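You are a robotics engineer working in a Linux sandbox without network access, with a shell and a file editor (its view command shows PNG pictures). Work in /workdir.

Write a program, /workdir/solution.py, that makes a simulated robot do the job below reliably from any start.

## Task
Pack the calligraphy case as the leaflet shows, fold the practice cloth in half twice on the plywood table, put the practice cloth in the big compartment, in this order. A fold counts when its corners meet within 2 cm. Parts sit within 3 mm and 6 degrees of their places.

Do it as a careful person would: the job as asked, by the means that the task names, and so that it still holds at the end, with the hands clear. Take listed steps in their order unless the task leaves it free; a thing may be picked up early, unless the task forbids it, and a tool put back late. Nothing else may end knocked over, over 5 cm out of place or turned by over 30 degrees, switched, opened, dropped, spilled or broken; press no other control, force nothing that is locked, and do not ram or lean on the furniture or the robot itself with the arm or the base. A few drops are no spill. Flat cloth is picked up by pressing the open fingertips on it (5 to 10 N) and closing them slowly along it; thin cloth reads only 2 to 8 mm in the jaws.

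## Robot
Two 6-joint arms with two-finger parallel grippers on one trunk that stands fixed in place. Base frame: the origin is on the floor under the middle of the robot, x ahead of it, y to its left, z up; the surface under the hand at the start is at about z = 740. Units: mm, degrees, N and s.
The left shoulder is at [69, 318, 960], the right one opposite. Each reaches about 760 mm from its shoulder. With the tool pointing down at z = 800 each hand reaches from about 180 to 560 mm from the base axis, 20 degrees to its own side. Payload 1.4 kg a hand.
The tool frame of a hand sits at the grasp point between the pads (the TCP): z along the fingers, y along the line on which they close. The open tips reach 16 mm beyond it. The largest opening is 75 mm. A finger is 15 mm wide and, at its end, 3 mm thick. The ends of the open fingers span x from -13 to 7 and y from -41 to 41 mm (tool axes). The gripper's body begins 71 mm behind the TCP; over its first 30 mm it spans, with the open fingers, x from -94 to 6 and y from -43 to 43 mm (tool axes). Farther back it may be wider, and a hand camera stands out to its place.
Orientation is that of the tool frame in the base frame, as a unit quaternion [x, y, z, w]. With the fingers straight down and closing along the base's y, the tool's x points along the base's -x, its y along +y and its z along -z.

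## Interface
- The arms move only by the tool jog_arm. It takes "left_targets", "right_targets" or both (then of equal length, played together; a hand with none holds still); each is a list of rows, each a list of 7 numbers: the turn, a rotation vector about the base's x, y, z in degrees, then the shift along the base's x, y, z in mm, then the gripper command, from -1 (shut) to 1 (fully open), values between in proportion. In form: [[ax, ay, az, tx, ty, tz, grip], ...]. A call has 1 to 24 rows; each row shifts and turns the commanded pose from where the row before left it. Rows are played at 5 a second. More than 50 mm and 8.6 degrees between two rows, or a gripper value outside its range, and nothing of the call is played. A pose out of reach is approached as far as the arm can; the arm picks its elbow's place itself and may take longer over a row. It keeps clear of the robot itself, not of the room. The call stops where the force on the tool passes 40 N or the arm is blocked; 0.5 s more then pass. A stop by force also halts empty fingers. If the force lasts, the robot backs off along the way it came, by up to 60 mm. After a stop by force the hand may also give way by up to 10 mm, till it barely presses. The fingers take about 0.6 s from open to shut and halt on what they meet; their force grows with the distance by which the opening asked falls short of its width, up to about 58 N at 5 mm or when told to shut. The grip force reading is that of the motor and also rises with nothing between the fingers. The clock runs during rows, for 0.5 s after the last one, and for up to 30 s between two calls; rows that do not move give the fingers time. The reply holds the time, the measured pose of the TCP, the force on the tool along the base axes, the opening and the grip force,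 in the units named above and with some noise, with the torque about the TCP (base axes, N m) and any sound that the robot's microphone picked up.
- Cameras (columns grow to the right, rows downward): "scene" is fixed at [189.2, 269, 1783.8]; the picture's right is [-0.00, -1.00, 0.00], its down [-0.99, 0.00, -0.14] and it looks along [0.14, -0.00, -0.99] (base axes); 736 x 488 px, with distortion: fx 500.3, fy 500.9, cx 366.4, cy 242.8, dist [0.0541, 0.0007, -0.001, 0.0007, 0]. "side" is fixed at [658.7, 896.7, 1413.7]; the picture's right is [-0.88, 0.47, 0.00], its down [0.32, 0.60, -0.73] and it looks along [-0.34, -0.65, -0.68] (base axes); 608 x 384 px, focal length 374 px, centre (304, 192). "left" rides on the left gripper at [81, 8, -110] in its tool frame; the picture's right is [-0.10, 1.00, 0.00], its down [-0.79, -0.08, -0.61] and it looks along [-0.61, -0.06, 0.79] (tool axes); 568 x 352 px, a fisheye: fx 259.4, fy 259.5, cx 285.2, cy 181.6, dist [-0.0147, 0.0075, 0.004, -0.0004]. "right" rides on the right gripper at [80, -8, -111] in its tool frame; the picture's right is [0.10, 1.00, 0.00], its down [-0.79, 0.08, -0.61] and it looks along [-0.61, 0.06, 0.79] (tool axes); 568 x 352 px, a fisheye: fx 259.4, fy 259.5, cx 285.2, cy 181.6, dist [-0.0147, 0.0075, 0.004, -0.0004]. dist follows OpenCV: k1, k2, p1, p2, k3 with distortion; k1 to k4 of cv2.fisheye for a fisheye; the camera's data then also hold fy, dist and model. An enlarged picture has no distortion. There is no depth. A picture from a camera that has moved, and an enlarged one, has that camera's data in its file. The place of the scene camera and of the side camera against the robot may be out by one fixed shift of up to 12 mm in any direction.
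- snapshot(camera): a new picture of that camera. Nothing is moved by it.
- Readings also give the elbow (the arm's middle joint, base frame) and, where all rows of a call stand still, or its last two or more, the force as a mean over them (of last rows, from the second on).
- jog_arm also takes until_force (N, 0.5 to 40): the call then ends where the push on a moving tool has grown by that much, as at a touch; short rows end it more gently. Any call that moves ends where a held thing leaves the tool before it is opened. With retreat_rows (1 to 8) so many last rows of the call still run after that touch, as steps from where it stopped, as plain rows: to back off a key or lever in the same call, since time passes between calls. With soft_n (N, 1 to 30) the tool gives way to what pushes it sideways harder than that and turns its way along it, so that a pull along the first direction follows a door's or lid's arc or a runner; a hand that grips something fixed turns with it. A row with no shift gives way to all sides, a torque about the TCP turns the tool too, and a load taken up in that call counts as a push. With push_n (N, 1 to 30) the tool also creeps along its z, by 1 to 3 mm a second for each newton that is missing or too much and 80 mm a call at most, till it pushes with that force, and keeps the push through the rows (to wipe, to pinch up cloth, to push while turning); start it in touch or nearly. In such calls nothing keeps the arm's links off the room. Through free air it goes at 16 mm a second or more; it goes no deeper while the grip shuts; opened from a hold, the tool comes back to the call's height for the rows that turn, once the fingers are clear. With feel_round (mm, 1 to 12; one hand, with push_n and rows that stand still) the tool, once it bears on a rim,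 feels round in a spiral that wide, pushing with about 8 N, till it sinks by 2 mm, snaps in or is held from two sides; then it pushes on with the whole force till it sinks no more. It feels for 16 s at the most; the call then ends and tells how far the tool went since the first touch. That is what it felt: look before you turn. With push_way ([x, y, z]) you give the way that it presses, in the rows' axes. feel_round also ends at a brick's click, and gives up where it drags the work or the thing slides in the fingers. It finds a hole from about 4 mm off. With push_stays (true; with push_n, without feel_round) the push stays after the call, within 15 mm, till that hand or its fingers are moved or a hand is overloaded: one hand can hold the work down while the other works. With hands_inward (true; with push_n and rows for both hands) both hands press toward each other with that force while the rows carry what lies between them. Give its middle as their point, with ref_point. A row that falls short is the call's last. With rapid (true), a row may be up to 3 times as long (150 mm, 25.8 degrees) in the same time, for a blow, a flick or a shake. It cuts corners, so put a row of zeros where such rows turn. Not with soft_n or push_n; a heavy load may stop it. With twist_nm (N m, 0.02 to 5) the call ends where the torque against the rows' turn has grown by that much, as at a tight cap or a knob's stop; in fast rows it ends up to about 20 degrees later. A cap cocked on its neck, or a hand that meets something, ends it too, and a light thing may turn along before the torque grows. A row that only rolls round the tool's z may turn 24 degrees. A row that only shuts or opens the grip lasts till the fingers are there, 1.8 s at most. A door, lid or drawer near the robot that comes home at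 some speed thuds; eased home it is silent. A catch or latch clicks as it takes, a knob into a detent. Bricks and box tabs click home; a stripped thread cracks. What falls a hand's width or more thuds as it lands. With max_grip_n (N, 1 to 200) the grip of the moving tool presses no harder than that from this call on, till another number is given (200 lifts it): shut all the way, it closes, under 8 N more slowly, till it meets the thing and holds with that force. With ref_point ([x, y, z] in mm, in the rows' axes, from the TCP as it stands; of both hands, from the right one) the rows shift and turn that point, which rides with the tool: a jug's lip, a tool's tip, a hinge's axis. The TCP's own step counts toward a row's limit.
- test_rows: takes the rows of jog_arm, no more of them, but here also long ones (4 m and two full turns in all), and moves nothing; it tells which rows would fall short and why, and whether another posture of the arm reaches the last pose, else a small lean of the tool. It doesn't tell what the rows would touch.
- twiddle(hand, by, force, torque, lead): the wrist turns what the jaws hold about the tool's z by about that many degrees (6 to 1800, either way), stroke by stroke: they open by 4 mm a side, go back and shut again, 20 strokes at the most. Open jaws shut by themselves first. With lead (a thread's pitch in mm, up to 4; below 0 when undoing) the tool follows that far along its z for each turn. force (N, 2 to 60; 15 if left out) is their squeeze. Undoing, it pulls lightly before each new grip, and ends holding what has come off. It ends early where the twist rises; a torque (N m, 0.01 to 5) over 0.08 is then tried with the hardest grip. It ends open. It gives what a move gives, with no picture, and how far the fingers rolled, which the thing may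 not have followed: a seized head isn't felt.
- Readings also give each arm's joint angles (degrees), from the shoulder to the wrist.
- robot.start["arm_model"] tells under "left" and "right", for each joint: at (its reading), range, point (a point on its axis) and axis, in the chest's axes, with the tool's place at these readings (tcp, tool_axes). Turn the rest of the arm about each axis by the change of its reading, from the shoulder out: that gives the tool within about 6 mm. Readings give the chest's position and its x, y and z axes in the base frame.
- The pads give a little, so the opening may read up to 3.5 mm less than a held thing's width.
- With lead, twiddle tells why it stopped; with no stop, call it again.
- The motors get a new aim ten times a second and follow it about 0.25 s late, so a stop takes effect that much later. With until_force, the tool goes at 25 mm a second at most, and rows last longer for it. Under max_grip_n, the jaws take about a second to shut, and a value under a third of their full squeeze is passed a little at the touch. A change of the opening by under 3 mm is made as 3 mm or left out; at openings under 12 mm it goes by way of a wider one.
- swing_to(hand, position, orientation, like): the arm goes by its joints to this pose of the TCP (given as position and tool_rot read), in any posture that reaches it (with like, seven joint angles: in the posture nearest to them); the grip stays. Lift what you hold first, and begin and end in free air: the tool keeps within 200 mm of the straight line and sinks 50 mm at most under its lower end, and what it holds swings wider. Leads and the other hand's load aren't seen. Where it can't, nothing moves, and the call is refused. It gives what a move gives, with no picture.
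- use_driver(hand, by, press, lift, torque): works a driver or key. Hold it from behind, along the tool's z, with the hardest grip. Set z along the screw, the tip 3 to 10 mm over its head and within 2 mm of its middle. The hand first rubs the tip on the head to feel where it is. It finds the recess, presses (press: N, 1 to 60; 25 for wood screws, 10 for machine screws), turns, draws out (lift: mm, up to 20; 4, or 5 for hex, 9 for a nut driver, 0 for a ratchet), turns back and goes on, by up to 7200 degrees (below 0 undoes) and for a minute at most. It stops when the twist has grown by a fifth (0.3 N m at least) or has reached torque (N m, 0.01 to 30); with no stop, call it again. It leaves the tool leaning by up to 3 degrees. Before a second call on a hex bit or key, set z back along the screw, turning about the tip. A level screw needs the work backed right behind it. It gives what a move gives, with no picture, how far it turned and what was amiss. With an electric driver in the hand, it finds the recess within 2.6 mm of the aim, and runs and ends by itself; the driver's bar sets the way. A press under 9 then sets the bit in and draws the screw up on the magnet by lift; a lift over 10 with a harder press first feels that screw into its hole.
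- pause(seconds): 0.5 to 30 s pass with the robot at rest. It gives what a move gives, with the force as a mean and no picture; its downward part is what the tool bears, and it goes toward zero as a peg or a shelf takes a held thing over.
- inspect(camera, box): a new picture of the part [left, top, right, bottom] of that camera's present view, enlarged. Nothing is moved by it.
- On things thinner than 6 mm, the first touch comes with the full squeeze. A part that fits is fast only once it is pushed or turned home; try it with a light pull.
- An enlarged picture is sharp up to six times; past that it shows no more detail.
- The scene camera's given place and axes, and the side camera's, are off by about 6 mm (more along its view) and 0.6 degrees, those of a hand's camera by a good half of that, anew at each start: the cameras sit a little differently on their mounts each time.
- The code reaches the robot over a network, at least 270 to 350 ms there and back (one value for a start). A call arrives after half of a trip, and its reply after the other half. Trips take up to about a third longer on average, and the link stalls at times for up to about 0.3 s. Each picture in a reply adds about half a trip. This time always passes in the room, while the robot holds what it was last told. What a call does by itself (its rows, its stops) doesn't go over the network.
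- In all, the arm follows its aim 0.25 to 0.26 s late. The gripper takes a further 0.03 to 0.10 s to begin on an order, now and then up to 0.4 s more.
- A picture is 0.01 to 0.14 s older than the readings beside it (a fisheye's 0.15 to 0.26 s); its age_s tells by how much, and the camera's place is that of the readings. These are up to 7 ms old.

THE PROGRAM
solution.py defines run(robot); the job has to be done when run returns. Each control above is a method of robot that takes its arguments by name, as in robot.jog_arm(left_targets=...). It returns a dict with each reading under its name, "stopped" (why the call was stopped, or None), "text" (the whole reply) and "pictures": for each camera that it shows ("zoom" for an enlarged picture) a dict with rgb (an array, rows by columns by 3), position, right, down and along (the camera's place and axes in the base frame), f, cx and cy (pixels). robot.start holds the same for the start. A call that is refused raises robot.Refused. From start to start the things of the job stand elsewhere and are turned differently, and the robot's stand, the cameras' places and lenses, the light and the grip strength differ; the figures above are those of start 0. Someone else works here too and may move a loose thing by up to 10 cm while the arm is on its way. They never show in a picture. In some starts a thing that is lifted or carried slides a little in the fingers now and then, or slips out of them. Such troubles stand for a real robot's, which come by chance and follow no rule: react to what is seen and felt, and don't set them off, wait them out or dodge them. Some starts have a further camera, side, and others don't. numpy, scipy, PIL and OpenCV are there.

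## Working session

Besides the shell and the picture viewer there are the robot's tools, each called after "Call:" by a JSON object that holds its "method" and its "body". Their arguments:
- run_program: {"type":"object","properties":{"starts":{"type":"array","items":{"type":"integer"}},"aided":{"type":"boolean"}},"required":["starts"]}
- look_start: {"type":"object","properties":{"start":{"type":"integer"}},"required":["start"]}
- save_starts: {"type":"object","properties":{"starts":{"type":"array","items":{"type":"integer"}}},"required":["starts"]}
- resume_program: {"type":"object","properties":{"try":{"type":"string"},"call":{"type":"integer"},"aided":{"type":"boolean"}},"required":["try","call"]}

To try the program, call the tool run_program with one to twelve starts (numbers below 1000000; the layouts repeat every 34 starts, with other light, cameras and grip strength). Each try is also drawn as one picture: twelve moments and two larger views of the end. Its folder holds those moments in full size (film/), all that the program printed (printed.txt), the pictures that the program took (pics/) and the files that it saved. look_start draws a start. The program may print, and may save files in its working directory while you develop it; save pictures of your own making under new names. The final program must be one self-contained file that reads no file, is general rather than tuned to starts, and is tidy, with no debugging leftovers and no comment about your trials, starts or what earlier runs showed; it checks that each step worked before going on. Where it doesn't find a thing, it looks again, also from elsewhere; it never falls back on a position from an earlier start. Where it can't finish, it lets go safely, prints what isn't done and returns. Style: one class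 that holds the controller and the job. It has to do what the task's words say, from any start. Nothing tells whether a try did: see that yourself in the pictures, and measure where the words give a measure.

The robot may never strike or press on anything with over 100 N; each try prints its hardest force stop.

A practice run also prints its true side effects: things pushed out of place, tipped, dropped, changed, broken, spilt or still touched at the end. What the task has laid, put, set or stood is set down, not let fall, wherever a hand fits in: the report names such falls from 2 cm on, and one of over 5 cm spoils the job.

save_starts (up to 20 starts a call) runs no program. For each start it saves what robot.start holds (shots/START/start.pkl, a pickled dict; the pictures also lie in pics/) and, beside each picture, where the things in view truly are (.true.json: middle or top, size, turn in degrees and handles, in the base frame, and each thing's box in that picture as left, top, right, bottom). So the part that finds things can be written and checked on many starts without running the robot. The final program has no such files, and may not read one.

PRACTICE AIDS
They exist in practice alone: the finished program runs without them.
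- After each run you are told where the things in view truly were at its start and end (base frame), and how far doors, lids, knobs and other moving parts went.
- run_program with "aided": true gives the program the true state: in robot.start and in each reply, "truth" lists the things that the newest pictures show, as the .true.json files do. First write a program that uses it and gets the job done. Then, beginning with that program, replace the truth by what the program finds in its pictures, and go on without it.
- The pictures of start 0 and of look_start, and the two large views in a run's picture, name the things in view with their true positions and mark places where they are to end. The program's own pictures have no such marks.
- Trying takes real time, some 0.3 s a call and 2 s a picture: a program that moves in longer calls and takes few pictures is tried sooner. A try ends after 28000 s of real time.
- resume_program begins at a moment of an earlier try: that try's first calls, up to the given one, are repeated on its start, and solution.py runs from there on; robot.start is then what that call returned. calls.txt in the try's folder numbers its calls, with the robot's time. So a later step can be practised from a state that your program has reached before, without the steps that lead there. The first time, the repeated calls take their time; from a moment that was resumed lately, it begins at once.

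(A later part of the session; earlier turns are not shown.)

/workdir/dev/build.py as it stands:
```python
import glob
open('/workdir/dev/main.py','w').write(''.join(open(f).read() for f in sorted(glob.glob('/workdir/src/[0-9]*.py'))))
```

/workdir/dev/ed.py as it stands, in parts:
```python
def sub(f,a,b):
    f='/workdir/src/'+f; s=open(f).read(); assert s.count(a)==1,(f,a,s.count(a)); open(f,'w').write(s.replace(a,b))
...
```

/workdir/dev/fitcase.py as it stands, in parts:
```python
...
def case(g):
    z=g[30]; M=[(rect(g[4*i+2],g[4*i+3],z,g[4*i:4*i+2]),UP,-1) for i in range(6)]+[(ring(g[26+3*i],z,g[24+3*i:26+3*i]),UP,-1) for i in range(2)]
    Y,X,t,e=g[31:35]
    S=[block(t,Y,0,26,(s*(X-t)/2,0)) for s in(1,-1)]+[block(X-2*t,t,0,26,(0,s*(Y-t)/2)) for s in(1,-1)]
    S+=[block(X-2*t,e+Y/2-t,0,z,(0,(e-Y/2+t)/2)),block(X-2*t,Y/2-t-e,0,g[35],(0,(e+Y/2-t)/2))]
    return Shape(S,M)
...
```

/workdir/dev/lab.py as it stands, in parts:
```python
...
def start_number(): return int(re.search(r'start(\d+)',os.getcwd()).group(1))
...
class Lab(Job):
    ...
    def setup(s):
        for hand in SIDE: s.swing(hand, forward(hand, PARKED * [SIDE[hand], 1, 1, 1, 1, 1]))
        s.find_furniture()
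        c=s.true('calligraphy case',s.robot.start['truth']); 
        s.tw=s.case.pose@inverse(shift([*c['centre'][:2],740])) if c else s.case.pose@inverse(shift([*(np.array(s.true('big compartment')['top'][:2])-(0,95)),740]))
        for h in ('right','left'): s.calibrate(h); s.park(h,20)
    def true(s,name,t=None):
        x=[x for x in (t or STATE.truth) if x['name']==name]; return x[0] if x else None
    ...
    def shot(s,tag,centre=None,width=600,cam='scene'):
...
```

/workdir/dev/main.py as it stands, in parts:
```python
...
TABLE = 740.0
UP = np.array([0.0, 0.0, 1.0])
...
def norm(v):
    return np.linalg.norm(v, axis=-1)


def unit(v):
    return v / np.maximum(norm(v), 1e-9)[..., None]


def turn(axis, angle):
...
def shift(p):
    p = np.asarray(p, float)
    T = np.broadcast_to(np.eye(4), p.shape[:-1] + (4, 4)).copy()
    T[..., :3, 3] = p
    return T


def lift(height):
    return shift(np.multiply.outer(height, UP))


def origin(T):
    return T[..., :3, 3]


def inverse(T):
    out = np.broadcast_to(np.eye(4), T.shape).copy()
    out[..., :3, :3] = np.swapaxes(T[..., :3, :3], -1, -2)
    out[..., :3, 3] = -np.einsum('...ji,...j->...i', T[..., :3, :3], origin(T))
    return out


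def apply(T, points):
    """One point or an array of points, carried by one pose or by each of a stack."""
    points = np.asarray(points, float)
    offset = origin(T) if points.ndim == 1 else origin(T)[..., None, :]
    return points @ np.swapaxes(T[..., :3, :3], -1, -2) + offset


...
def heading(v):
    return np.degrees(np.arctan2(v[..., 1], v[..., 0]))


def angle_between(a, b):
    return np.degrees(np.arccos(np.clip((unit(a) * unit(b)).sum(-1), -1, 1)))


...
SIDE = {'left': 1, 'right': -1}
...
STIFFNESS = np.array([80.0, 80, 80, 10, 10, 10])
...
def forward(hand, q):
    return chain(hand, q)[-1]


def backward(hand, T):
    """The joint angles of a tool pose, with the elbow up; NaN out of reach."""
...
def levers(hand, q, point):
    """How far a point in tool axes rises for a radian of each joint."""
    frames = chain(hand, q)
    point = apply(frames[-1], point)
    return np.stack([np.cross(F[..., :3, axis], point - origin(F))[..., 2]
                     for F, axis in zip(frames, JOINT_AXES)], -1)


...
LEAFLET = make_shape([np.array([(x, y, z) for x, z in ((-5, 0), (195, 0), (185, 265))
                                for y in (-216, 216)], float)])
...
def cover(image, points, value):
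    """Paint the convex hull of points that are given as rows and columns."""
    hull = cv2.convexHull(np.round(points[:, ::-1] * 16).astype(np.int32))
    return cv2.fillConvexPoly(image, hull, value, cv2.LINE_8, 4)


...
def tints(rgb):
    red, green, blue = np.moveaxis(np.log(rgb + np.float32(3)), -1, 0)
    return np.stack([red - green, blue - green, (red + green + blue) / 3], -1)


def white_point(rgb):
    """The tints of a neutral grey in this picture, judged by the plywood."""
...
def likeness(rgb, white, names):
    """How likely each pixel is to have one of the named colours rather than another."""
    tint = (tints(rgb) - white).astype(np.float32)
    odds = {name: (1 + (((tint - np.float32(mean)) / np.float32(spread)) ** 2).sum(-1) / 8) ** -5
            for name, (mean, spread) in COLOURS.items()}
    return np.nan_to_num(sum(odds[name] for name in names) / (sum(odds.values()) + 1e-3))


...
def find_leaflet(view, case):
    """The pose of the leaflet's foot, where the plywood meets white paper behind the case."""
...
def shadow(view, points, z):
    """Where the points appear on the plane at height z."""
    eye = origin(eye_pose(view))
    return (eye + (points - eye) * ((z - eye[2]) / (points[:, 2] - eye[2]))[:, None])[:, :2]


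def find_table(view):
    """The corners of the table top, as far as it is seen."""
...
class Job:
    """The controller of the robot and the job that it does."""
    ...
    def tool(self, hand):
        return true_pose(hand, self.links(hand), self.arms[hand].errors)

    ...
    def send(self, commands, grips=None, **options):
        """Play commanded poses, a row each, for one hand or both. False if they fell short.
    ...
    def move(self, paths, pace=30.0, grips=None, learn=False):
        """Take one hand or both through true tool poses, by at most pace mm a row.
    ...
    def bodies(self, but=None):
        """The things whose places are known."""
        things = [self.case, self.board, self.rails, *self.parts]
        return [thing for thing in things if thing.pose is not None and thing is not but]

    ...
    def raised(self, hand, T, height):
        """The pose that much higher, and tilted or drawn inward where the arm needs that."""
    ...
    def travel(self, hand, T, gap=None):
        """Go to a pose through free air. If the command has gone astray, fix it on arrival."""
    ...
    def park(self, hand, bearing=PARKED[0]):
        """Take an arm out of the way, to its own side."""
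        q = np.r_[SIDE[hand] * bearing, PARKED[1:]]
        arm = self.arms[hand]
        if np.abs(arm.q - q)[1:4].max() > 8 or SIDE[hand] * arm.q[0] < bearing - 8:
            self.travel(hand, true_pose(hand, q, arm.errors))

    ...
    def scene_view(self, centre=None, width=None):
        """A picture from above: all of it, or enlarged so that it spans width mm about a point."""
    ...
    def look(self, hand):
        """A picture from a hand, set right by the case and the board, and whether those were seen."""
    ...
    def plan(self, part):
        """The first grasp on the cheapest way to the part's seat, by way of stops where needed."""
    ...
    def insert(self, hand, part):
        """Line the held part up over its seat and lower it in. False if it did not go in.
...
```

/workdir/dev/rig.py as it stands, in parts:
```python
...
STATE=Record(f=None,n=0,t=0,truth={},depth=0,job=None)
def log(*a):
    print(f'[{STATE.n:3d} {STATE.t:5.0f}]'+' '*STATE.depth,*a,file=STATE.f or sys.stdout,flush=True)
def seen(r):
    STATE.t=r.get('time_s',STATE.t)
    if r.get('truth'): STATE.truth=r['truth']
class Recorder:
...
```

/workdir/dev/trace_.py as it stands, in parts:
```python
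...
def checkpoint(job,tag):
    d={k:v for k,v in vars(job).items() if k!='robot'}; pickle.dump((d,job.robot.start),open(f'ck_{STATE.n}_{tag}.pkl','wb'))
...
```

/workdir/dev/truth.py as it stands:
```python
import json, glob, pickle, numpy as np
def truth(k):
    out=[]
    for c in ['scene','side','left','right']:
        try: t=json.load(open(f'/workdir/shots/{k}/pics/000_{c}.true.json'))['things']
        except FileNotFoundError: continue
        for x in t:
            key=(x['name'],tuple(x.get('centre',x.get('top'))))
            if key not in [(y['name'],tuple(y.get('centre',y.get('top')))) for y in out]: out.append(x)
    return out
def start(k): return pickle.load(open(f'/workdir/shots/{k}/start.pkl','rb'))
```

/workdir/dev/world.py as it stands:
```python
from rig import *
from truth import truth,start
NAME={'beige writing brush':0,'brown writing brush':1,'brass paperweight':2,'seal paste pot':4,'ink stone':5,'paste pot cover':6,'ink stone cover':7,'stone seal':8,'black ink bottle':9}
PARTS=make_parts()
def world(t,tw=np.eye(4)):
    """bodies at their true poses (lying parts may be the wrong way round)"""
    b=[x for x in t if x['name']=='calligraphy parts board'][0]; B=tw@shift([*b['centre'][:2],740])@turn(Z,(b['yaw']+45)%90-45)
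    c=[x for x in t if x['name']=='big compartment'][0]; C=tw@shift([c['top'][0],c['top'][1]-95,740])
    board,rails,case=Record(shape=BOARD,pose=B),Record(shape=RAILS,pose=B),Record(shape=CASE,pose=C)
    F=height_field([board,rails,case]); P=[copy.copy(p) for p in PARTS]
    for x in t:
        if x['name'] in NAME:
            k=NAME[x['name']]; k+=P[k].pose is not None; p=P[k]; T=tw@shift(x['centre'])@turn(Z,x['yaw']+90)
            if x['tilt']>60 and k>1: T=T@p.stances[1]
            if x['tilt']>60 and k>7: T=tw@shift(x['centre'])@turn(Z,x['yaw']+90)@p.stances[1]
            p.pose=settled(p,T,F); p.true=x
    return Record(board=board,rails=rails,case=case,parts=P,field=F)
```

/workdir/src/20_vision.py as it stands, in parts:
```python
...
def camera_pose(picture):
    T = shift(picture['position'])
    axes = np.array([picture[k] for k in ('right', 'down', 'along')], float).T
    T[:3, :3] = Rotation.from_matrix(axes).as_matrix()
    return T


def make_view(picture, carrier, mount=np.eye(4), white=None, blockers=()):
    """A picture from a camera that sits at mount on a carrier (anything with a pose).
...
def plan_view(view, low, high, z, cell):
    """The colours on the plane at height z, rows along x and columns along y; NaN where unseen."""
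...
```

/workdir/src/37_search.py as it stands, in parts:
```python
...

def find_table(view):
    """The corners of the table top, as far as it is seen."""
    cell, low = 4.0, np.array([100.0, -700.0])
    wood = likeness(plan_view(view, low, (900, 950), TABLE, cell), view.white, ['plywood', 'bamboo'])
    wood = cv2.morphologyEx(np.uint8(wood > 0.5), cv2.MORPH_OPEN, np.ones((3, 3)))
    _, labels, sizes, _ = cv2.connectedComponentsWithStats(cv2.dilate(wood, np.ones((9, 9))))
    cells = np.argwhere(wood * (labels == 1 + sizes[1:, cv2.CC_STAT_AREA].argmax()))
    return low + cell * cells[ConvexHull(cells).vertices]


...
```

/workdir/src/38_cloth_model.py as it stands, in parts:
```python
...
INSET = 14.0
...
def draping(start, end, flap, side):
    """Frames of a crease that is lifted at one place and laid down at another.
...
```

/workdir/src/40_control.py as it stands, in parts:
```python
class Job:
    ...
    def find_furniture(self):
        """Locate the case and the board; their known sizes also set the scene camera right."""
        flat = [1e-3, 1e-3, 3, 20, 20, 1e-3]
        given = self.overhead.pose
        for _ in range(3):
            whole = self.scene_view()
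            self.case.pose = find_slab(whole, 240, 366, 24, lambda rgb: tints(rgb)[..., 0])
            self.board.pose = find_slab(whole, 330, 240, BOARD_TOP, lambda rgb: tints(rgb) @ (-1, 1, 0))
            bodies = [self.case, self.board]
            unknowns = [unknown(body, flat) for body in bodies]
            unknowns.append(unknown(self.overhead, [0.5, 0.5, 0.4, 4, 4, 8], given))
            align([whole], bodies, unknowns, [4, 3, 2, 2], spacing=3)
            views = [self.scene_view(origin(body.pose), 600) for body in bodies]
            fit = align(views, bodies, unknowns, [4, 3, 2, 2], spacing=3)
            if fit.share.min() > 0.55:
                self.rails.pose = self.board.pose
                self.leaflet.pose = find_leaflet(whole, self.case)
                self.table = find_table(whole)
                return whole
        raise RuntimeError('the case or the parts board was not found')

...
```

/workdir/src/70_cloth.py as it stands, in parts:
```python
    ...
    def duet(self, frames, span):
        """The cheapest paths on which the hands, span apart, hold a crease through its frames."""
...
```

```bash
cd /workdir; grep -n "^def " src/20_vision.py | cut -c1-140; sed -n '/^def plan_view/,/^$/p' src/20_vision.py; cat > dev/t45.py <<'E'
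from world import *
out=[]
for k in range(34):
    s=start(k); p=s['pictures']['scene']; v=make_view(p,Record(pose=camera_pose(p)),white=white_point(p['rgb']))
    C=np.array([x for x in truth(k) if x['name']=='practice cloth'][0]['own_corners']); c=C.mean(0)
    im=plan_view(v,c[:2]-(120,90),c[:2]+(120,90),741,2.0); t=(tints(im)-v.white).reshape(-1,3); m=t[:,2]>np.percentile(t[:,2],50)
    out.append(np.r_[np.median(t[m],0),np.median(likeness(im,v.white,['grey']).ravel()[m])])
out=np.array(out); print(out.mean(0),out.std(0),out.min(0),out.max(0))
E
python dev/t45.py
```

```text
3:def rectangle(length, width, z, at=(0, 0)):
8:def block(length, width, bottom, top, at=(0, 0)):
12:def circle(radius, z, at=(0, 0), count=32):
17:def lathe(*profile, count=32):
21:def make_shape(solids, marks=()):
49:def skin(shape, spacing):
62:def ray_depth(shape, eye, rays):
74:def hidden(body, eye, points):
89:def camera_pose(picture):
96:def make_view(picture, carrier, mount=np.eye(4), white=None, blockers=()):
106:def riders(view):
110:def eye_pose(view):
114:def pixels(lens, points):
134:def project(view, points):
138:def in_picture(view, uv, margin=3):
147:def sample(image, uv):
154:def outline(view, body, spacing, others=()):
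187:def seek_edges(view, line, reach):
205:def doubt_about(pose, frame, spreads):
213:def unknown(thing, spread, prior=None):
221:def align(views, bodies, unknowns, reaches, others=(), spacing=5):
273:def best_slide(view, bodies, span, others=(), spacing=9):
288:def plan_view(view, low, high, z, cell):
def plan_view(view, low, high, z, cell):
    """The colours on the plane at height z, rows along x and columns along y; NaN where unseen."""
    xs, ys = np.arange(low[0], high[0], cell), np.arange(low[1], high[1], cell)
    points = np.stack(np.broadcast_arrays(xs[:, None], ys, z), -1)
    uv = project(view, points)
    colour = sample(view.picture['rgb'], uv).astype(np.float32) + 1
    return np.where(in_picture(view, uv, 0)[..., None], colour, np.nan)

[-0.    0.07  0.02  0.82] [0.01 0.01 0.15 0.15] [-0.01  0.05 -0.12  0.22] [0.01 0.08 0.68 0.88]
```

```bash
cd /workdir; cat >> src/38_cloth_model.py <<'E'
def cloth_outline(view, centre, table, blanked):
    """The points round the largest patch of the cloth's colour near a place."""
    low = centre[:2] - 280
    tint = tints(plan_view(view, low, low + 560, TABLE + 4, 1.0)) - view.white
    red, blue, bright = np.moveaxis(cv2.blur(tint, (3, 3)), -1, 0)
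    mask = np.uint8((red < 0.3) & (np.abs(blue - 0.07) < 0.17) & (bright > -1))
    mask *= cover(np.zeros_like(mask), table - low, 1)
    for body in blanked:
        cover(mask, shadow(view, apply(body.pose, body.shape.points), TABLE + 4) - low, 0)
    for operation in (cv2.MORPH_CLOSE, cv2.MORPH_OPEN):
        mask = cv2.morphologyEx(mask, operation, np.ones((7, 7)))
    outlines, _ = cv2.findContours(mask, cv2.RETR_EXTERNAL, cv2.CHAIN_APPROX_NONE)
    return np.float32(low + max(outlines, key=cv2.contourArea, default=np.zeros((1, 1, 2)))[:, 0, ::-1])


def cloth_shape(points, yaw):
    """The rectangle round an outline, turned about by yaw, and the outline's corners.

    The corners are indexed by their side along the rectangle's x, then y, the lower first.
    """
    middle, _, angle = cv2.minAreaRect(points)
    frame = shift((*middle, TABLE + 1)) @ turn(Z, yaw + (angle - yaw + 45) % 90 - 45)
    points = np.c_[points, np.full(len(points), TABLE + 1)]
    flat = apply(inverse(frame), points)[:, :2]
    corners = points[[[(flat @ (x, y)).argmax() for y in (-1, 1)] for x in (-1, 1)]]
    return Record(frame=frame, size=np.ptp(flat, axis=0), corners=corners,
                  area=cv2.contourArea(np.float32(flat)))


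def crease_between(right, left):
    return shift((right + left) / 2) @ turn(Z, heading(left - right) - 90)


E
cat >> src/70_cloth.py <<'E'

    def find_cloth(self, near, yaw=0):
        """Measure the cloth from above, with the arms out of the way."""
        for hand in SIDE:
            self.park(hand, 50)
        blanked = [self.board, self.leaflet, *self.bodies()[3:]]
        return cloth_shape(cloth_outline(self.scene_view(near, 640), near, self.table, blanked), yaw)

    def rub(self, hands, gap, force):
        """Bring the fingers slowly to a gap while their tips press down."""
        for _ in range(4):
            steps = 2 + int(max(abs(self.arms[hand].gap - gap) for hand in hands) / 6)
            closed = np.r_[np.zeros(4), np.linspace(0, 1, steps), 1]
            rows, commands, grips = np.arange(len(closed)), {}, {}
            for hand in hands:
                arm = self.arms[hand]
                lead = backward(hand, arm.command) - arm.q
                pressing = -np.degrees(force * levers(hand, arm.q, 16 * UP) / 1000 / STIFFNESS)
                leads = lead + np.outer(np.minimum((rows + 1) / 3, 1), pressing - lead)
                commands[hand] = lift(0.3 * (rows % 2)) @ forward(hand, arm.q + leads)
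                grips[hand] = np.clip((arm.gap + (gap - arm.gap) * closed) / 37.5 - 1, -1, 1)
            if self.send(commands, grips):
                return

    def apart(self, poses, height):
        """The hands' poses that much higher, and as much farther from each other."""
        away = unit((origin(poses['left'] - poses['right'])) * (1, 1, 0)) if len(poses) > 1 else 0 * UP
        return {hand: self.raised(hand, shift(SIDE[hand] * height / 2 * away) @ T, height)
                for hand, T in poses.items()}

    def pinch(self, poses, gap, force):
        """Pinch up the cloth at these tool poses and lift it a little."""
        for hand, T in self.apart(poses, 80).items():
            self.travel(hand, T, gap)
            self.look(hand)
        self.move({hand: [self.raised(hand, T, 35), lift(18) @ T, lift(8) @ T] for hand, T in poses.items()},
                  10, learn=True)
        self.move(poses, 4)
        self.rub(poses, 0, force)
        self.move({hand: [lift(2) @ self.tool(hand), self.raised(hand, T, 25)] for hand, T in poses.items()}, 8)

    def let_go(self, hands, gap=30):
        """Open the fingers and lift the hands off the cloth."""
        commands = {hand: np.repeat(self.arms[hand].command[None], 3, 0) for hand in hands}
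        while not self.send(commands, {hand: gap / 37.5 - 1 for hand in hands}):
            commands = {hand: np.repeat(self.arms[hand].command[None], 3, 0) for hand in hands}
        poses = {hand: self.tool(hand) for hand in hands}
        clear = self.apart(poses, 80)
        self.move({hand: [self.raised(hand, T, 30), clear[hand]] for hand, T in poses.items()}, 12)
E
python dev/build.py
cat > dev/lab3.py <<'E'
from lab import *
class Lab3(Lab):
    pinch=Job.pinch; postures=Job.postures
    def c(s,tag):
        s.robot.snapshot(camera='scene'); c=s.true('practice cloth')
        if c: C=s.corners(); log('CLOTH',tag,C.round().astype(int).tolist(),c.get('lies_open'),c['top_z'],'gaps',[a.gap for a in s.arms.values()],'tips',[apply(s.tool(h),16*UP).round().tolist() for h in SIDE]); return C
    def rub(s,hands,gap,force):
        t=STATE.t; Job.rub(s,hands,gap,force); s.c('shut'); log('rub dt',round(STATE.t-t,1))
        for h in hands: s.shot(s.stage+'shut_'+h,cam=h)
    def carry2(s,plan,tag):
        n=len(plan.paths['left']); P=plan.paths; log('PLAN',tag,round(plan.cost),{h:[(int(heading(-T[:3,0])),int(angle_between(T[:3,2],-UP))) for T in P[h][::3]] for h in SIDE})
        s.c('up')
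        s.move({h:P[h][2:3] for h in SIDE},14); s.c('half')
        for h in SIDE: s.shot(tag+'half_'+h,cam=h)
        s.move({h:P[h][3:n-4] for h in SIDE},14); s.robot.pause(seconds=1); s.c('hang'); s.shot(tag+'hang',origin(s.tool('left')+s.tool('right'))/2-70*UP,600,'side')
        s.move({h:P[h][n-4:] for h in SIDE},10); s.c('down')
        s.let_go(SIDE); s.c('free')
    def see(s,tag,near,yaw=0):
        c=s.find_cloth(near,yaw); log('SEEN',tag,'frame',origin(c.frame).round(),round(heading(c.frame[:3,0]),1),'size',c.size.round(),'area',round(c.area/343/274,3),c.corners[...,:2].round().reshape(4,2).tolist())
        s.shot(tag,origin(c.frame),480); C=s.corners()
        if tag=='f1': log('RESULT f1',[apply(inverse(c.frame),C[b])[:2].round()-apply(inverse(c.frame),C[a])[:2].round() for a,b in((0,3),(1,2))])
        elif tag!='flat': log('RESULT',tag,'spread',round(norm(C[:,None]-C).max()),(C-C.mean(0))[:,:2].round().tolist())
        return c
E
cat > solution.py <<'E'
import sys; sys.path.insert(0,'/workdir/dev')
from lab3 import *
def run(robot):
    j=Lab3(Recorder(robot)); STATE.job=j; j.setup(); v=start_number()//34%6
    gap1,force,gap2=[50,62,74][v%3],[10,15][v//3],[74,62,62][v%3]
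    log('VARIANT',gap1,force,gap2); cx,cy=origin(j.case.pose)[:2]
    c=j.see('flat',origin(j.case.pose)+(16,359,0)); K=c.corners
    ends=K[0]+unit(K[1]-K[0])*np.maximum(norm(K[1]-K[0])/2,170.3)[:,None]
    C0=crease_between(*ends); span=norm(ends[1]-ends[0])-2*INSET
    H=shift((max(cx-175,215)+154,cy+188+24+118,741))@turn(Z,-75)
    j.stage='f1'; plan=j.duet(draping(C0,H@shift((85,0,0)),171,-1),span)
    j.pinch({h:p[0] for h,p in plan.paths.items()},gap1,force); j.carry2(plan,'f1')
    c=j.see('f1',origin(H),15); K=c.corners
    free=K[:,1]; mid=free.mean(0); u=turn(Z,heading(free[1]-free[0]))[:3,1]; w=(mid-K[:,0].mean(0))@u
    ends=mid-(w-4)*u,mid-2*u; C0=crease_between(*ends); span=norm(ends[1]-ends[0])-2*INSET; log('span',span,'w',w)
    S=shift((max(cx-175,215)+45,cy+188+30+86,741))
    j.stage='f2'; plan=j.duet(draping(C0,S,137,1),span)
    j.pinch({h:p[0] for h,p in plan.paths.items()},gap2,force); j.carry2(plan,'f2')
    c=j.see('f2',origin(S)+(68,0,0)); checkpoint(j,'f2')
    print('ok')
E
python - <<'E'
import sys; sys.path.insert(0,'/workdir/dev')
from world import *
for k in (2,7,18,16):
    s=start(k); p=s['pictures']['scene']; v=make_view(p,Record(pose=camera_pose(p)),white=white_point(p['rgb'])); W=world(truth(k))
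    L=Record(shape=LEAFLET,pose=find_leaflet(v,W.case)); C=np.array([x for x in truth(k) if x['name']=='practice cloth'][0]['own_corners'])
    c=cloth_shape(cloth_outline(v,C.mean(0),find_table(v),[W.board,L]),0); print(k,c.size,c.corners[...,:2].reshape(4,2).round().tolist(),C[:,:2].tolist())
E
```

```text
2 [349.56 427.75] [[326.0, -107.0], [248.0, 321.0], [438.0, -107.0], [587.0, 312.0]] [[240.0, 314.0], [237.0, 40.0], [580.0, 32.0], [583.0, 305.0]]
7 [352.92 428.25] [[166.0, -8.0], [184.0, 411.0], [507.0, 134.0], [521.0, 404.0]] [[190.0, 412.0], [190.0, 139.0], [531.0, 132.0], [533.0, 405.0]]
18 [0. 0.] [[80.0, -207.0], [80.0, -207.0], [80.0, -207.0], [80.0, -207.0]] [[190.0, 214.0], [188.0, -60.0], [531.0, -67.0], [533.0, 205.0]]
16 [393. 326.] [[320.0, -0.0], [364.0, 310.0], [701.0, 29.0], [705.0, 301.0]] [[340.0, 314.0], [337.0, 40.0], [680.0, 32.0], [683.0, 305.0]]
```

```bash
cd /workdir; cat > dev/t46.py <<'E'
from world import *
ims=[]
for k in (2,7,18,16,26,33):
    s=start(k); p=s['pictures']['scene']; v=make_view(p,Record(pose=camera_pose(p)),white=white_point(p['rgb'])); W=world(truth(k))
    L=Record(shape=LEAFLET,pose=find_leaflet(v,W.case)); C=np.array([x for x in truth(k) if x['name']=='practice cloth'][0]['own_corners']); c0=C.mean(0)
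    o=cloth_outline(v,c0,find_table(v),[W.board,L,W.case]); low=c0[:2]-280
    im=np.nan_to_num(plan_view(v,low,low+560,744,1.)).clip(0,255).astype(np.uint8)[...,::-1].copy()
    cv2.polylines(im,[np.int32(o-low)[:,::-1]],1,(0,255,0)); cv2.polylines(im,[np.int32(find_table(v)-low)[:,::-1]],1,(255,0,0)); ims.append(cv2.resize(im[::-1,::-1],None,fx=.7,fy=.7,interpolation=cv2.INTER_AREA)); print(k,origin(L.pose))
cv2.imwrite('/workdir/view/a.png',np.vstack([np.hstack(ims[:3]),np.hstack(ims[3:])]))
E
python dev/t46.py
```

```text
2 [645.77 127.33 740.  ]
7 [517.2  155.59 740.  ]
18 [571.24 -88.17 740.  ]
16 [744. 149. 740.]
26 [639.59  22.48 740.  ]
33 [631.17  11.57 740.  ]
```

View /workdir/view/a.png

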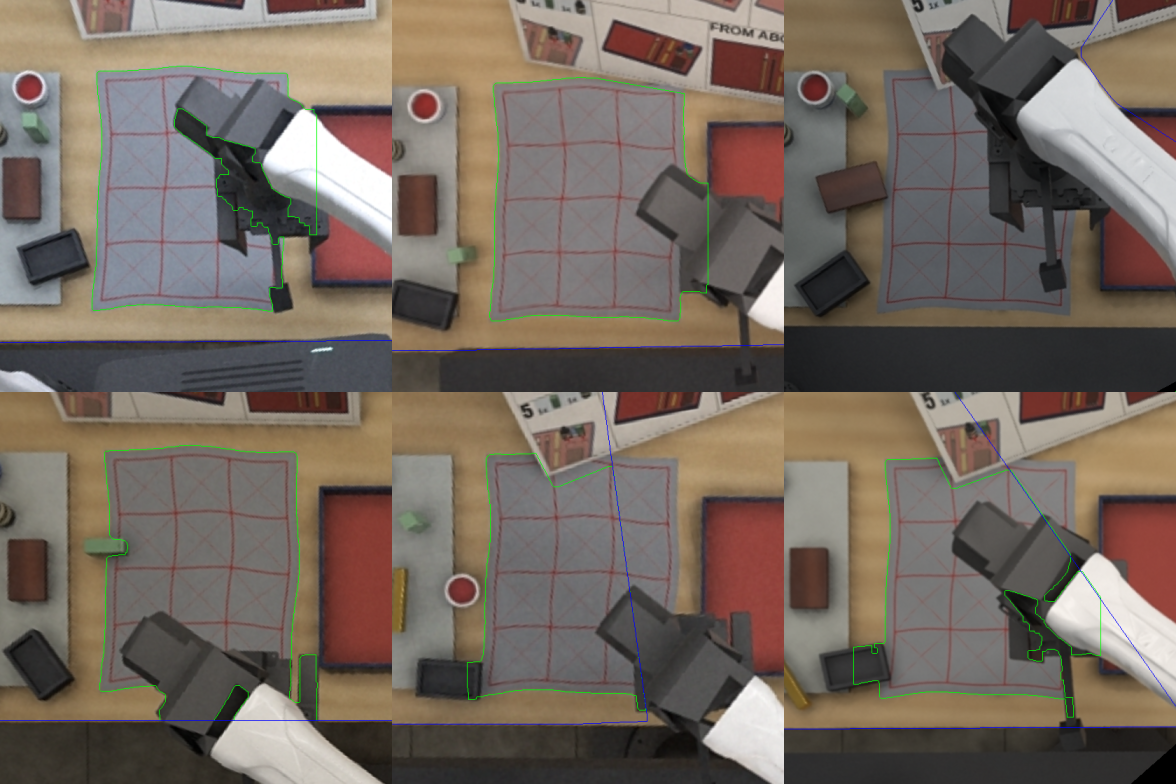

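```bash
cd /workdir; cat dev/ed.py; python - <<'E'
import sys; sys.path.insert(0,'dev')
from ed import *
sub('src/37_search.py','''def find_table(view):
    """The corners of the table top, as far as it is seen."""''','''def find_table(view, things):
    """The corners of the table top on which these things stand, as far as it is seen."""''')
sub('src/37_search.py','''np.ones((3, 3)))
    _, labels''','''np.ones((3, 3)))
    cover(wood, (np.vstack([apply(t.pose, t.shape.points)[:, :2] for t in things]) - low) / cell, 1)
    _, labels''')
sub('src/40_control.py','find_table(whole)','find_table(whole, bodies)')
sub('src/70_cloth.py','''        blanked = [self.board, self.leaflet, *self.bodies()[3:]]
''','''        inside = near[1] < apply(self.case.pose, (0, 188, 0))[1]
        blanked = [self.leaflet, *self.bodies(self.case if inside else None)]
''')
E
python dev/build.py
```

```text
def sub(f,a,b):
    f='/workdir/src/'+f; s=open(f).read(); assert s.count(a)==1,(f,a,s.count(a)); open(f,'w').write(s.replace(a,b))
def between(f,a,b,new):
    """replace from the start of a up to the start of b"""
    f='/workdir/src/'+f; s=open(f).read(); assert s.count(a)==1,(f,a,s.count(a)); i=s.index(a); j=s.index(b,i+1) if b else len(s); open(f,'w').write(s[:i]+new+s[j:])
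Traceback (most recent call last):
  File "<stdin>", line 3, in <module>
  File "/workdir/dev/ed.py", line 2, in sub
    f='/workdir/src/'+f; s=open(f).read(); assert s.count(a)==1,(f,a,s.count(a)); open(f,'w').write(s.replace(a,b))
                           ~~~~^^^
FileNotFoundError: [Errno 2] No such file or directory: '/workdir/src/src/37_search.py'
```

Call:
{"method": "run_program", "body": {"starts": [2,41,77,126,154,200], "aided": true}}

```text
start 2: the program crashed; ended at 57 s after 38 calls; force stops 0; side effects: none; picture: runs/022_start2/film.png
truly, at the start (base frame, mm): beige writing brush middle [413.0, 528.0, 764.0], turned -90.0 degrees; brass paperweight middle [342.0, 627.0, 749.0], turned 76.0 degrees; brown writing brush middle [413.0, 488.0, 764.0], turned -90.0 degrees; brass paperweight middle [545.0, 603.0, 756.0], turned 53.0 degrees; ink stone middle [312.0, 361.0, 760.0], turned -161.0 degrees; black ink bottle middle [486.0, 443.0, 782.0], turned -90.0 degrees; stone seal middle [486.0, 380.0, 777.0], turned -90.0 degrees; seal paste pot middle [546.0, 391.0, 760.0], turned -90.0 degrees; ink stone cover middle [408.0, 405.0, 757.0], turned -90.0 degrees; paste pot cover middle [548.0, 467.0, 763.0], turned -90.0 degrees; practice cloth middle [414.0, 169.0, 741.0], its own corners [[240.0, 314.0, 741.0], [237.0, 40.0, 741.0], [580.0, 32.0, 741.0], [583.0, 305.0, 741.0]], 100% lying open; plywood table top [598.0, 155.0, 740.0], turned 90.0 degrees; big compartment top [398.0, -95.0, 744.0], turned -90.0 degrees; calligraphy case middle [398.0, -190.0, 753.0], turned -90.0 degrees; calligraphy parts board middle [413.0, 475.0, 750.0], turned -90.0 degrees
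truly, at the end (base frame, mm): beige writing brush middle [413.0, 528.0, 764.0], turned -90.0 degrees; brass paperweight middle [342.0, 627.0, 749.0], turned 76.0 degrees; brown writing brush middle [413.0, 488.0, 764.0], turned -90.0 degrees; brass paperweight middle [545.0, 603.0, 756.0], turned 53.0 degrees; ink stone middle [312.0, 361.0, 760.0], turned -161.0 degrees; black ink bottle middle [486.0, 443.0, 782.0], turned -90.0 degrees; stone seal middle [486.0, 380.0, 777.0], turned -90.0 degrees; seal paste pot middle [546.0, 391.0, 760.0], turned -90.0 degrees; ink stone cover middle [408.0, 405.0, 757.0], turned -90.0 degrees; paste pot cover middle [548.0, 467.0, 763.0], turned -90.0 degrees; practice cloth middle [414.0, 169.0, 741.0], its own corners [[240.0, 314.0, 741.0], [237.0, 40.0, 741.0], [580.0, 32.0, 741.0], [583.0, 305.0, 741.0]], 100% lying open; plywood table top [598.0, 155.0, 740.0], turned 90.0 degrees; big compartment top [398.0, -95.0, 744.0], turned -90.0 degrees; letter rail middle [371.0, -602.0, 759.0], turned -90.0 degrees; calligraphy parts board middle [413.0, 475.0, 750.0], turned -90.0 degrees; blue letter tile middle [438.0, -539.0, 780.0], turned -90.0 degrees
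Traceback (most recent call last):
  File "solution.py", line 12, in run
    j.pinch({h:p[0] for h,p in plan.paths.items()},gap1,force); j.carry2(plan,'f1')
                               ^^^^^^^^^^
AttributeError: 'types.SimpleNamespace' object has no attribute 'paths'

start 41: the program ran to its end; ended at 197 s after 106 calls; force stops 0; side effects: none; picture: runs/022_start41/film.png
truly, at the start (base frame, mm): beige writing brush middle [363.0, 628.0, 764.0], turned -90.0 degrees; brass paperweight middle [305.0, 709.0, 755.0], turned -52.0 degrees; brown writing brush middle [363.0, 588.0, 764.0], turned -90.0 degrees; brass paperweight middle [456.0, 691.0, 758.0], turned 75.0 degrees; ink stone middle [218.0, 499.0, 760.0], turned -15.0 degrees; black ink bottle middle [436.0, 543.0, 782.0], turned -90.0 degrees; stone seal middle [288.0, 439.0, 768.0], turned -169.0 degrees; seal paste pot middle [496.0, 491.0, 760.0], turned -90.0 degrees; ink stone cover middle [358.0, 505.0, 757.0], turned -90.0 degrees; paste pot cover middle [498.0, 567.0, 763.0], turned -90.0 degrees; practice cloth middle [365.0, 269.0, 741.0], its own corners [[190.0, 412.0, 741.0], [190.0, 139.0, 741.0], [531.0, 132.0, 744.0], [533.0, 405.0, 741.0]], 100% lying open; plywood table top [548.0, 255.0, 740.0], turned 90.0 degrees; big compartment top [348.0, 5.0, 744.0], turned -90.0 degrees; calligraphy case middle [348.0, -90.0, 753.0], turned -90.0 degrees; calligraphy parts board middle [363.0, 575.0, 750.0], turned -90.0 degrees; calligraphy leaflet middle [622.0, 135.0, 873.0], turned -100.0 degrees
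truly, at the end (base frame, mm): beige writing brush middle [363.0, 628.0, 764.0], turned -90.0 degrees; brass paperweight middle [305.0, 709.0, 755.0], turned -52.0 degrees; brown writing brush middle [363.0, 588.0, 764.0], turned -90.0 degrees; brass paperweight middle [456.0, 691.0, 758.0], turned 75.0 degrees; ink stone middle [218.0, 499.0, 760.0], turned -15.0 degrees; black ink bottle middle [436.0, 543.0, 782.0], turned -90.0 degrees; stone seal middle [288.0, 439.0, 768.0], turned -169.0 degrees; seal paste pot middle [496.0, 491.0, 760.0], turned -90.0 degrees; ink stone cover middle [358.0, 505.0, 757.0], turned -90.0 degrees; paste pot cover middle [498.0, 567.0, 763.0], turned -90.0 degrees; practice cloth middle [311.0, 184.0, 752.0], its own corners [[369.0, 252.0, 757.0], [326.0, 279.0, 741.0], [372.0, 274.0, 741.0], [328.0, 272.0, 743.0]], 24% lying open; plywood table top [548.0, 255.0, 740.0], turned 90.0 degrees; big compartment top [348.0, 5.0, 744.0], turned -90.0 degrees; letter rail middle [321.0, -502.0, 759.0], turned -90.0 degrees; red letter tile middle [388.0, -523.0, 780.0], turned -90.0 degrees; orange letter tile middle [388.0, -481.0, 780.0], turned -90.0 degrees
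ok

start 77: the program ran to its end; ended at 195 s after 103 calls; force stops 0; side effects: none; picture: runs/022_start77/film.png
truly, at the start (base frame, mm): beige writing brush middle [363.0, 428.0, 764.0], turned -90.0 degrees; brass paperweight middle [225.0, 402.0, 758.0], turned -7.0 degrees; brown writing brush middle [363.0, 388.0, 764.0], turned -90.0 degrees; brass paperweight middle [457.0, 497.0, 758.0], turned -165.0 degrees; ink stone middle [220.0, 279.0, 760.0], turned 148.0 degrees; black ink bottle middle [436.0, 343.0, 782.0], turned -90.0 degrees; stone seal middle [519.0, 240.0, 768.0], turned -171.0 degrees; seal paste pot middle [539.0, 435.0, 757.0], turned -144.0 degrees; ink stone cover middle [358.0, 305.0, 757.0], turned -90.0 degrees; paste pot cover middle [339.0, 525.0, 754.0], turned 172.0 degrees; practice cloth middle [364.0, 69.0, 741.0], its own corners [[190.0, 214.0, 741.0], [187.0, -60.0, 741.0], [530.0, -68.0, 741.0], [533.0, 205.0, 741.0]], 100% lying open; plywood table top [548.0, 55.0, 740.0], turned 90.0 degrees; big compartment top [348.0, -195.0, 744.0], turned -90.0 degrees; calligraphy parts board middle [363.0, 375.0, 750.0], turned -90.0 degrees; calligraphy leaflet middle [658.0, 52.0, 873.0], turned -88.0 degrees; calligraphy case middle [348.0, -290.0, 753.0], turned -90.0 degrees
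truly, at the end (base frame, mm): beige writing brush middle [363.0, 428.0, 764.0], turned -90.0 degrees; brass paperweight middle [225.0, 402.0, 758.0], turned -7.0 degrees; brown writing brush middle [363.0, 388.0, 764.0], turned -90.0 degrees; brass paperweight middle [457.0, 497.0, 758.0], turned -165.0 degrees; ink stone middle [220.0, 279.0, 760.0], turned 148.0 degrees; black ink bottle middle [436.0, 343.0, 782.0], turned -90.0 degrees; stone seal middle [519.0, 240.0, 768.0], turned -171.0 degrees; seal paste pot middle [539.0, 435.0, 757.0], turned -144.0 degrees; ink stone cover middle [358.0, 305.0, 757.0], turned -90.0 degrees; paste pot cover middle [339.0, 525.0, 754.0], turned 172.0 degrees; practice cloth middle [300.0, -12.0, 752.0], its own corners [[389.0, 62.0, 741.0], [292.0, 58.0, 741.0], [370.0, 64.0, 741.0], [376.0, 41.0, 742.0]], 24% lying open; plywood table top [548.0, 55.0, 740.0], turned 90.0 degrees; big compartment top [348.0, -195.0, 744.0], turned -90.0 degrees; blue letter tile middle [388.0, -639.0, 780.0], turned -90.0 degrees; letter rail middle [321.0, -702.0, 759.0], turned -90.0 degrees; orange letter tile middle [388.0, -681.0, 780.0], turned -90.0 degrees
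ok

start 126: the program crashed; ended at 56 s after 38 calls; force stops 0; side effects: none; picture: runs/022_start126/film.png
truly, at the start (base frame, mm): beige writing brush middle [463.0, 528.0, 764.0], turned -90.0 degrees; brass paperweight middle [591.0, 588.0, 758.0], turned 128.0 degrees; brown writing brush middle [463.0, 488.0, 764.0], turned -90.0 degrees; brass paperweight middle [496.0, 617.0, 755.0], turned -33.0 degrees; ink stone middle [330.0, 365.0, 760.0], turned -156.0 degrees; black ink bottle middle [324.0, 623.0, 773.0], turned 15.0 degrees; stone seal middle [542.0, 356.0, 777.0], turned -123.0 degrees; seal paste pot middle [612.0, 358.0, 760.0], turned 84.0 degrees; ink stone cover middle [458.0, 405.0, 757.0], turned -90.0 degrees; paste pot cover middle [598.0, 467.0, 763.0], turned -90.0 degrees; practice cloth middle [464.0, 170.0, 741.0], its own corners [[290.0, 314.0, 741.0], [287.0, 41.0, 741.0], [630.0, 32.0, 741.0], [633.0, 305.0, 741.0]], 100% lying open; plywood table top [648.0, 155.0, 740.0], turned 90.0 degrees; big compartment top [448.0, -95.0, 744.0], turned -90.0 degrees; calligraphy case middle [448.0, -190.0, 753.0], turned -90.0 degrees; calligraphy parts board middle [463.0, 475.0, 750.0], turned -90.0 degrees
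truly, at the end (base frame, mm): beige writing brush middle [463.0, 528.0, 764.0], turned -90.0 degrees; brass paperweight middle [591.0, 588.0, 758.0], turned 128.0 degrees; brown writing brush middle [463.0, 488.0, 764.0], turned -90.0 degrees; brass paperweight middle [496.0, 617.0, 755.0], turned -33.0 degrees; ink stone middle [330.0, 365.0, 760.0], turned -156.0 degrees; black ink bottle middle [324.0, 623.0, 773.0], turned 15.0 degrees; stone seal middle [542.0, 356.0, 777.0], turned -123.0 degrees; seal paste pot middle [612.0, 358.0, 760.0], turned 84.0 degrees; ink stone cover middle [458.0, 405.0, 757.0], turned -90.0 degrees; paste pot cover middle [598.0, 467.0, 763.0], turned -90.0 degrees; practice cloth middle [464.0, 170.0, 741.0], its own corners [[290.0, 314.0, 741.0], [287.0, 41.0, 741.0], [630.0, 32.0, 741.0], [633.0, 305.0, 741.0]], 100% lying open; plywood table top [648.0, 155.0, 740.0], turned 90.0 degrees; big compartment top [448.0, -95.0, 744.0], turned -90.0 degrees; letter rail middle [421.0, -602.0, 759.0], turned -90.0 degrees; blue letter tile middle [488.0, -539.0, 780.0], turned -90.0 degrees; red letter tile middle [488.0, -623.0, 780.0], turned -90.0 degrees
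Traceback (most recent call last):
  File "solution.py", line 11, in run
    j.stage='f1'; plan=j.duet(draping(C0,H@shift((85,0,0)),171,-1),span)
                       ~~~~~~^^^^^^^^^^^^^^^^^^^^^^^^^^^^^^^^^^^^^^^^^^^
  File "/workdir/dev/main.py", line 1906, in duet
    chosen = np.unravel_index(costs.argmin(), costs.shape)
                              ~~~~~~~~~~~~^^
ValueError: attempt to get argmin of an empty sequence

start 154: the program crashed; ended at 57 s after 39 calls; force stops 0; side effects: none; picture: runs/022_start154/film.png
truly, at the start (base frame, mm): beige writing brush middle [363.0, 428.0, 764.0], turned -90.0 degrees; brass paperweight middle [262.0, 500.0, 757.0], turned -55.0 degrees; brown writing brush middle [363.0, 388.0, 764.0], turned -90.0 degrees; brass paperweight middle [421.0, 515.0, 755.0], turned 174.0 degrees; ink stone middle [229.0, 269.0, 760.0], turned -145.0 degrees; black ink bottle middle [436.0, 343.0, 782.0], turned -90.0 degrees; stone seal middle [479.0, 240.0, 768.0], turned 138.0 degrees; seal paste pot middle [496.0, 291.0, 760.0], turned -90.0 degrees; ink stone cover middle [363.0, 244.0, 755.0], turned 18.0 degrees; paste pot cover middle [498.0, 367.0, 763.0], turned -90.0 degrees; practice cloth middle [365.0, 70.0, 741.0], its own corners [[190.0, 214.0, 741.0], [188.0, -60.0, 741.0], [531.0, -67.0, 741.0], [533.0, 205.0, 741.0]], 100% lying open; plywood table top [548.0, 55.0, 740.0], turned 90.0 degrees; big compartment top [348.0, -195.0, 744.0], turned -90.0 degrees; calligraphy parts board middle [363.0, 375.0, 750.0], turned -90.0 degrees; calligraphy case middle [348.0, -290.0, 753.0], turned -90.0 degrees; calligraphy leaflet middle [658.0, -44.0, 873.0], turned -73.0 degrees
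truly, at the end (base frame, mm): beige writing brush middle [363.0, 428.0, 764.0], turned -90.0 degrees; brass paperweight middle [262.0, 500.0, 757.0], turned -55.0 degrees; brown writing brush middle [363.0, 388.0, 764.0], turned -90.0 degrees; brass paperweight middle [421.0, 515.0, 755.0], turned 174.0 degrees; ink stone middle [229.0, 269.0, 760.0], turned -145.0 degrees; black ink bottle middle [436.0, 343.0, 782.0], turned -90.0 degrees; stone seal middle [479.0, 240.0, 768.0], turned 138.0 degrees; seal paste pot middle [496.0, 291.0, 760.0], turned -90.0 degrees; ink stone cover middle [363.0, 244.0, 755.0], turned 18.0 degrees; paste pot cover middle [498.0, 367.0, 763.0], turned -90.0 degrees; practice cloth middle [365.0, 70.0, 741.0], its own corners [[190.0, 214.0, 741.0], [188.0, -60.0, 741.0], [531.0, -67.0, 741.0], [533.0, 205.0, 741.0]], 100% lying open; plywood table top [548.0, 55.0, 740.0], turned 90.0 degrees; big compartment top [348.0, -195.0, 744.0], turned -90.0 degrees; blue letter tile middle [388.0, -639.0, 780.0], turned -90.0 degrees; orange letter tile middle [388.0, -681.0, 780.0], turned -90.0 degrees; letter rail middle [321.0, -702.0, 759.0], turned -90.0 degrees
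Traceback (most recent call last):
  File "solution.py", line 12, in run
    j.pinch({h:p[0] for h,p in plan.paths.items()},gap1,force); j.carry2(plan,'f1')
                               ^^^^^^^^^^
AttributeError: 'types.SimpleNamespace' object has no attribute 'paths'

start 200: the program crashed; ended at 55 s after 39 calls; force stops 0; side effects: none; picture: runs/022_start200/film.png
truly, at the start (base frame, mm): beige writing brush middle [413.0, 578.0, 764.0], turned -90.0 degrees; brass paperweight middle [470.0, 673.0, 749.0], turned 78.0 degrees; brown writing brush middle [413.0, 538.0, 764.0], turned -90.0 degrees; brass paperweight middle [473.0, 623.0, 758.0], turned -90.0 degrees; ink stone middle [271.0, 439.0, 760.0], turned 135.0 degrees; black ink bottle middle [486.0, 493.0, 782.0], turned -90.0 degrees; stone seal middle [572.0, 531.0, 777.0], turned -93.0 degrees; seal paste pot middle [512.0, 391.0, 756.0], turned -98.0 degrees; ink stone cover middle [408.0, 455.0, 757.0], turned -90.0 degrees; paste pot cover middle [268.0, 664.0, 755.0], turned -90.0 degrees; practice cloth middle [414.0, 219.0, 741.0], its own corners [[240.0, 364.0, 741.0], [237.0, 90.0, 741.0], [580.0, 82.0, 741.0], [583.0, 355.0, 741.0]], 100% lying open; plywood table top [598.0, 205.0, 740.0], turned 90.0 degrees; big compartment top [398.0, -45.0, 744.0], turned -90.0 degrees; calligraphy parts board middle [413.0, 525.0, 750.0], turned -90.0 degrees; calligraphy case middle [398.0, -140.0, 753.0], turned -90.0 degrees
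truly, at the end (base frame, mm): beige writing brush middle [413.0, 578.0, 764.0], turned -90.0 degrees; brass paperweight middle [470.0, 673.0, 749.0], turned 78.0 degrees; brown writing brush middle [413.0, 538.0, 764.0], turned -90.0 degrees; brass paperweight middle [473.0, 623.0, 758.0], turned -90.0 degrees; ink stone middle [271.0, 439.0, 760.0], turned 135.0 degrees; black ink bottle middle [486.0, 493.0, 782.0], turned -90.0 degrees; stone seal middle [572.0, 531.0, 777.0], turned -93.0 degrees; seal paste pot middle [512.0, 391.0, 756.0], turned -98.0 degrees; ink stone cover middle [408.0, 455.0, 757.0], turned -90.0 degrees; paste pot cover middle [268.0, 664.0, 755.0], turned -90.0 degrees; practice cloth middle [414.0, 219.0, 741.0], its own corners [[240.0, 364.0, 741.0], [237.0, 90.0, 741.0], [580.0, 82.0, 741.0], [583.0, 355.0, 741.0]], 100% lying open; plywood table top [598.0, 205.0, 740.0], turned 90.0 degrees; big compartment top [398.0, -45.0, 744.0], turned -90.0 degrees; letter rail middle [371.0, -552.0, 759.0], turned -90.0 degrees; orange letter tile middle [438.0, -531.0, 780.0], turned -90.0 degrees; blue letter tile middle [438.0, -489.0, 780.0], turned -90.0 degrees
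Traceback (most recent call last):
  File "solution.py", line 12, in run
    j.pinch({h:p[0] for h,p in plan.paths.items()},gap1,force); j.carry2(plan,'f1')
                               ^^^^^^^^^^
AttributeError: 'types.SimpleNamespace' object has no attribute 'paths'
```

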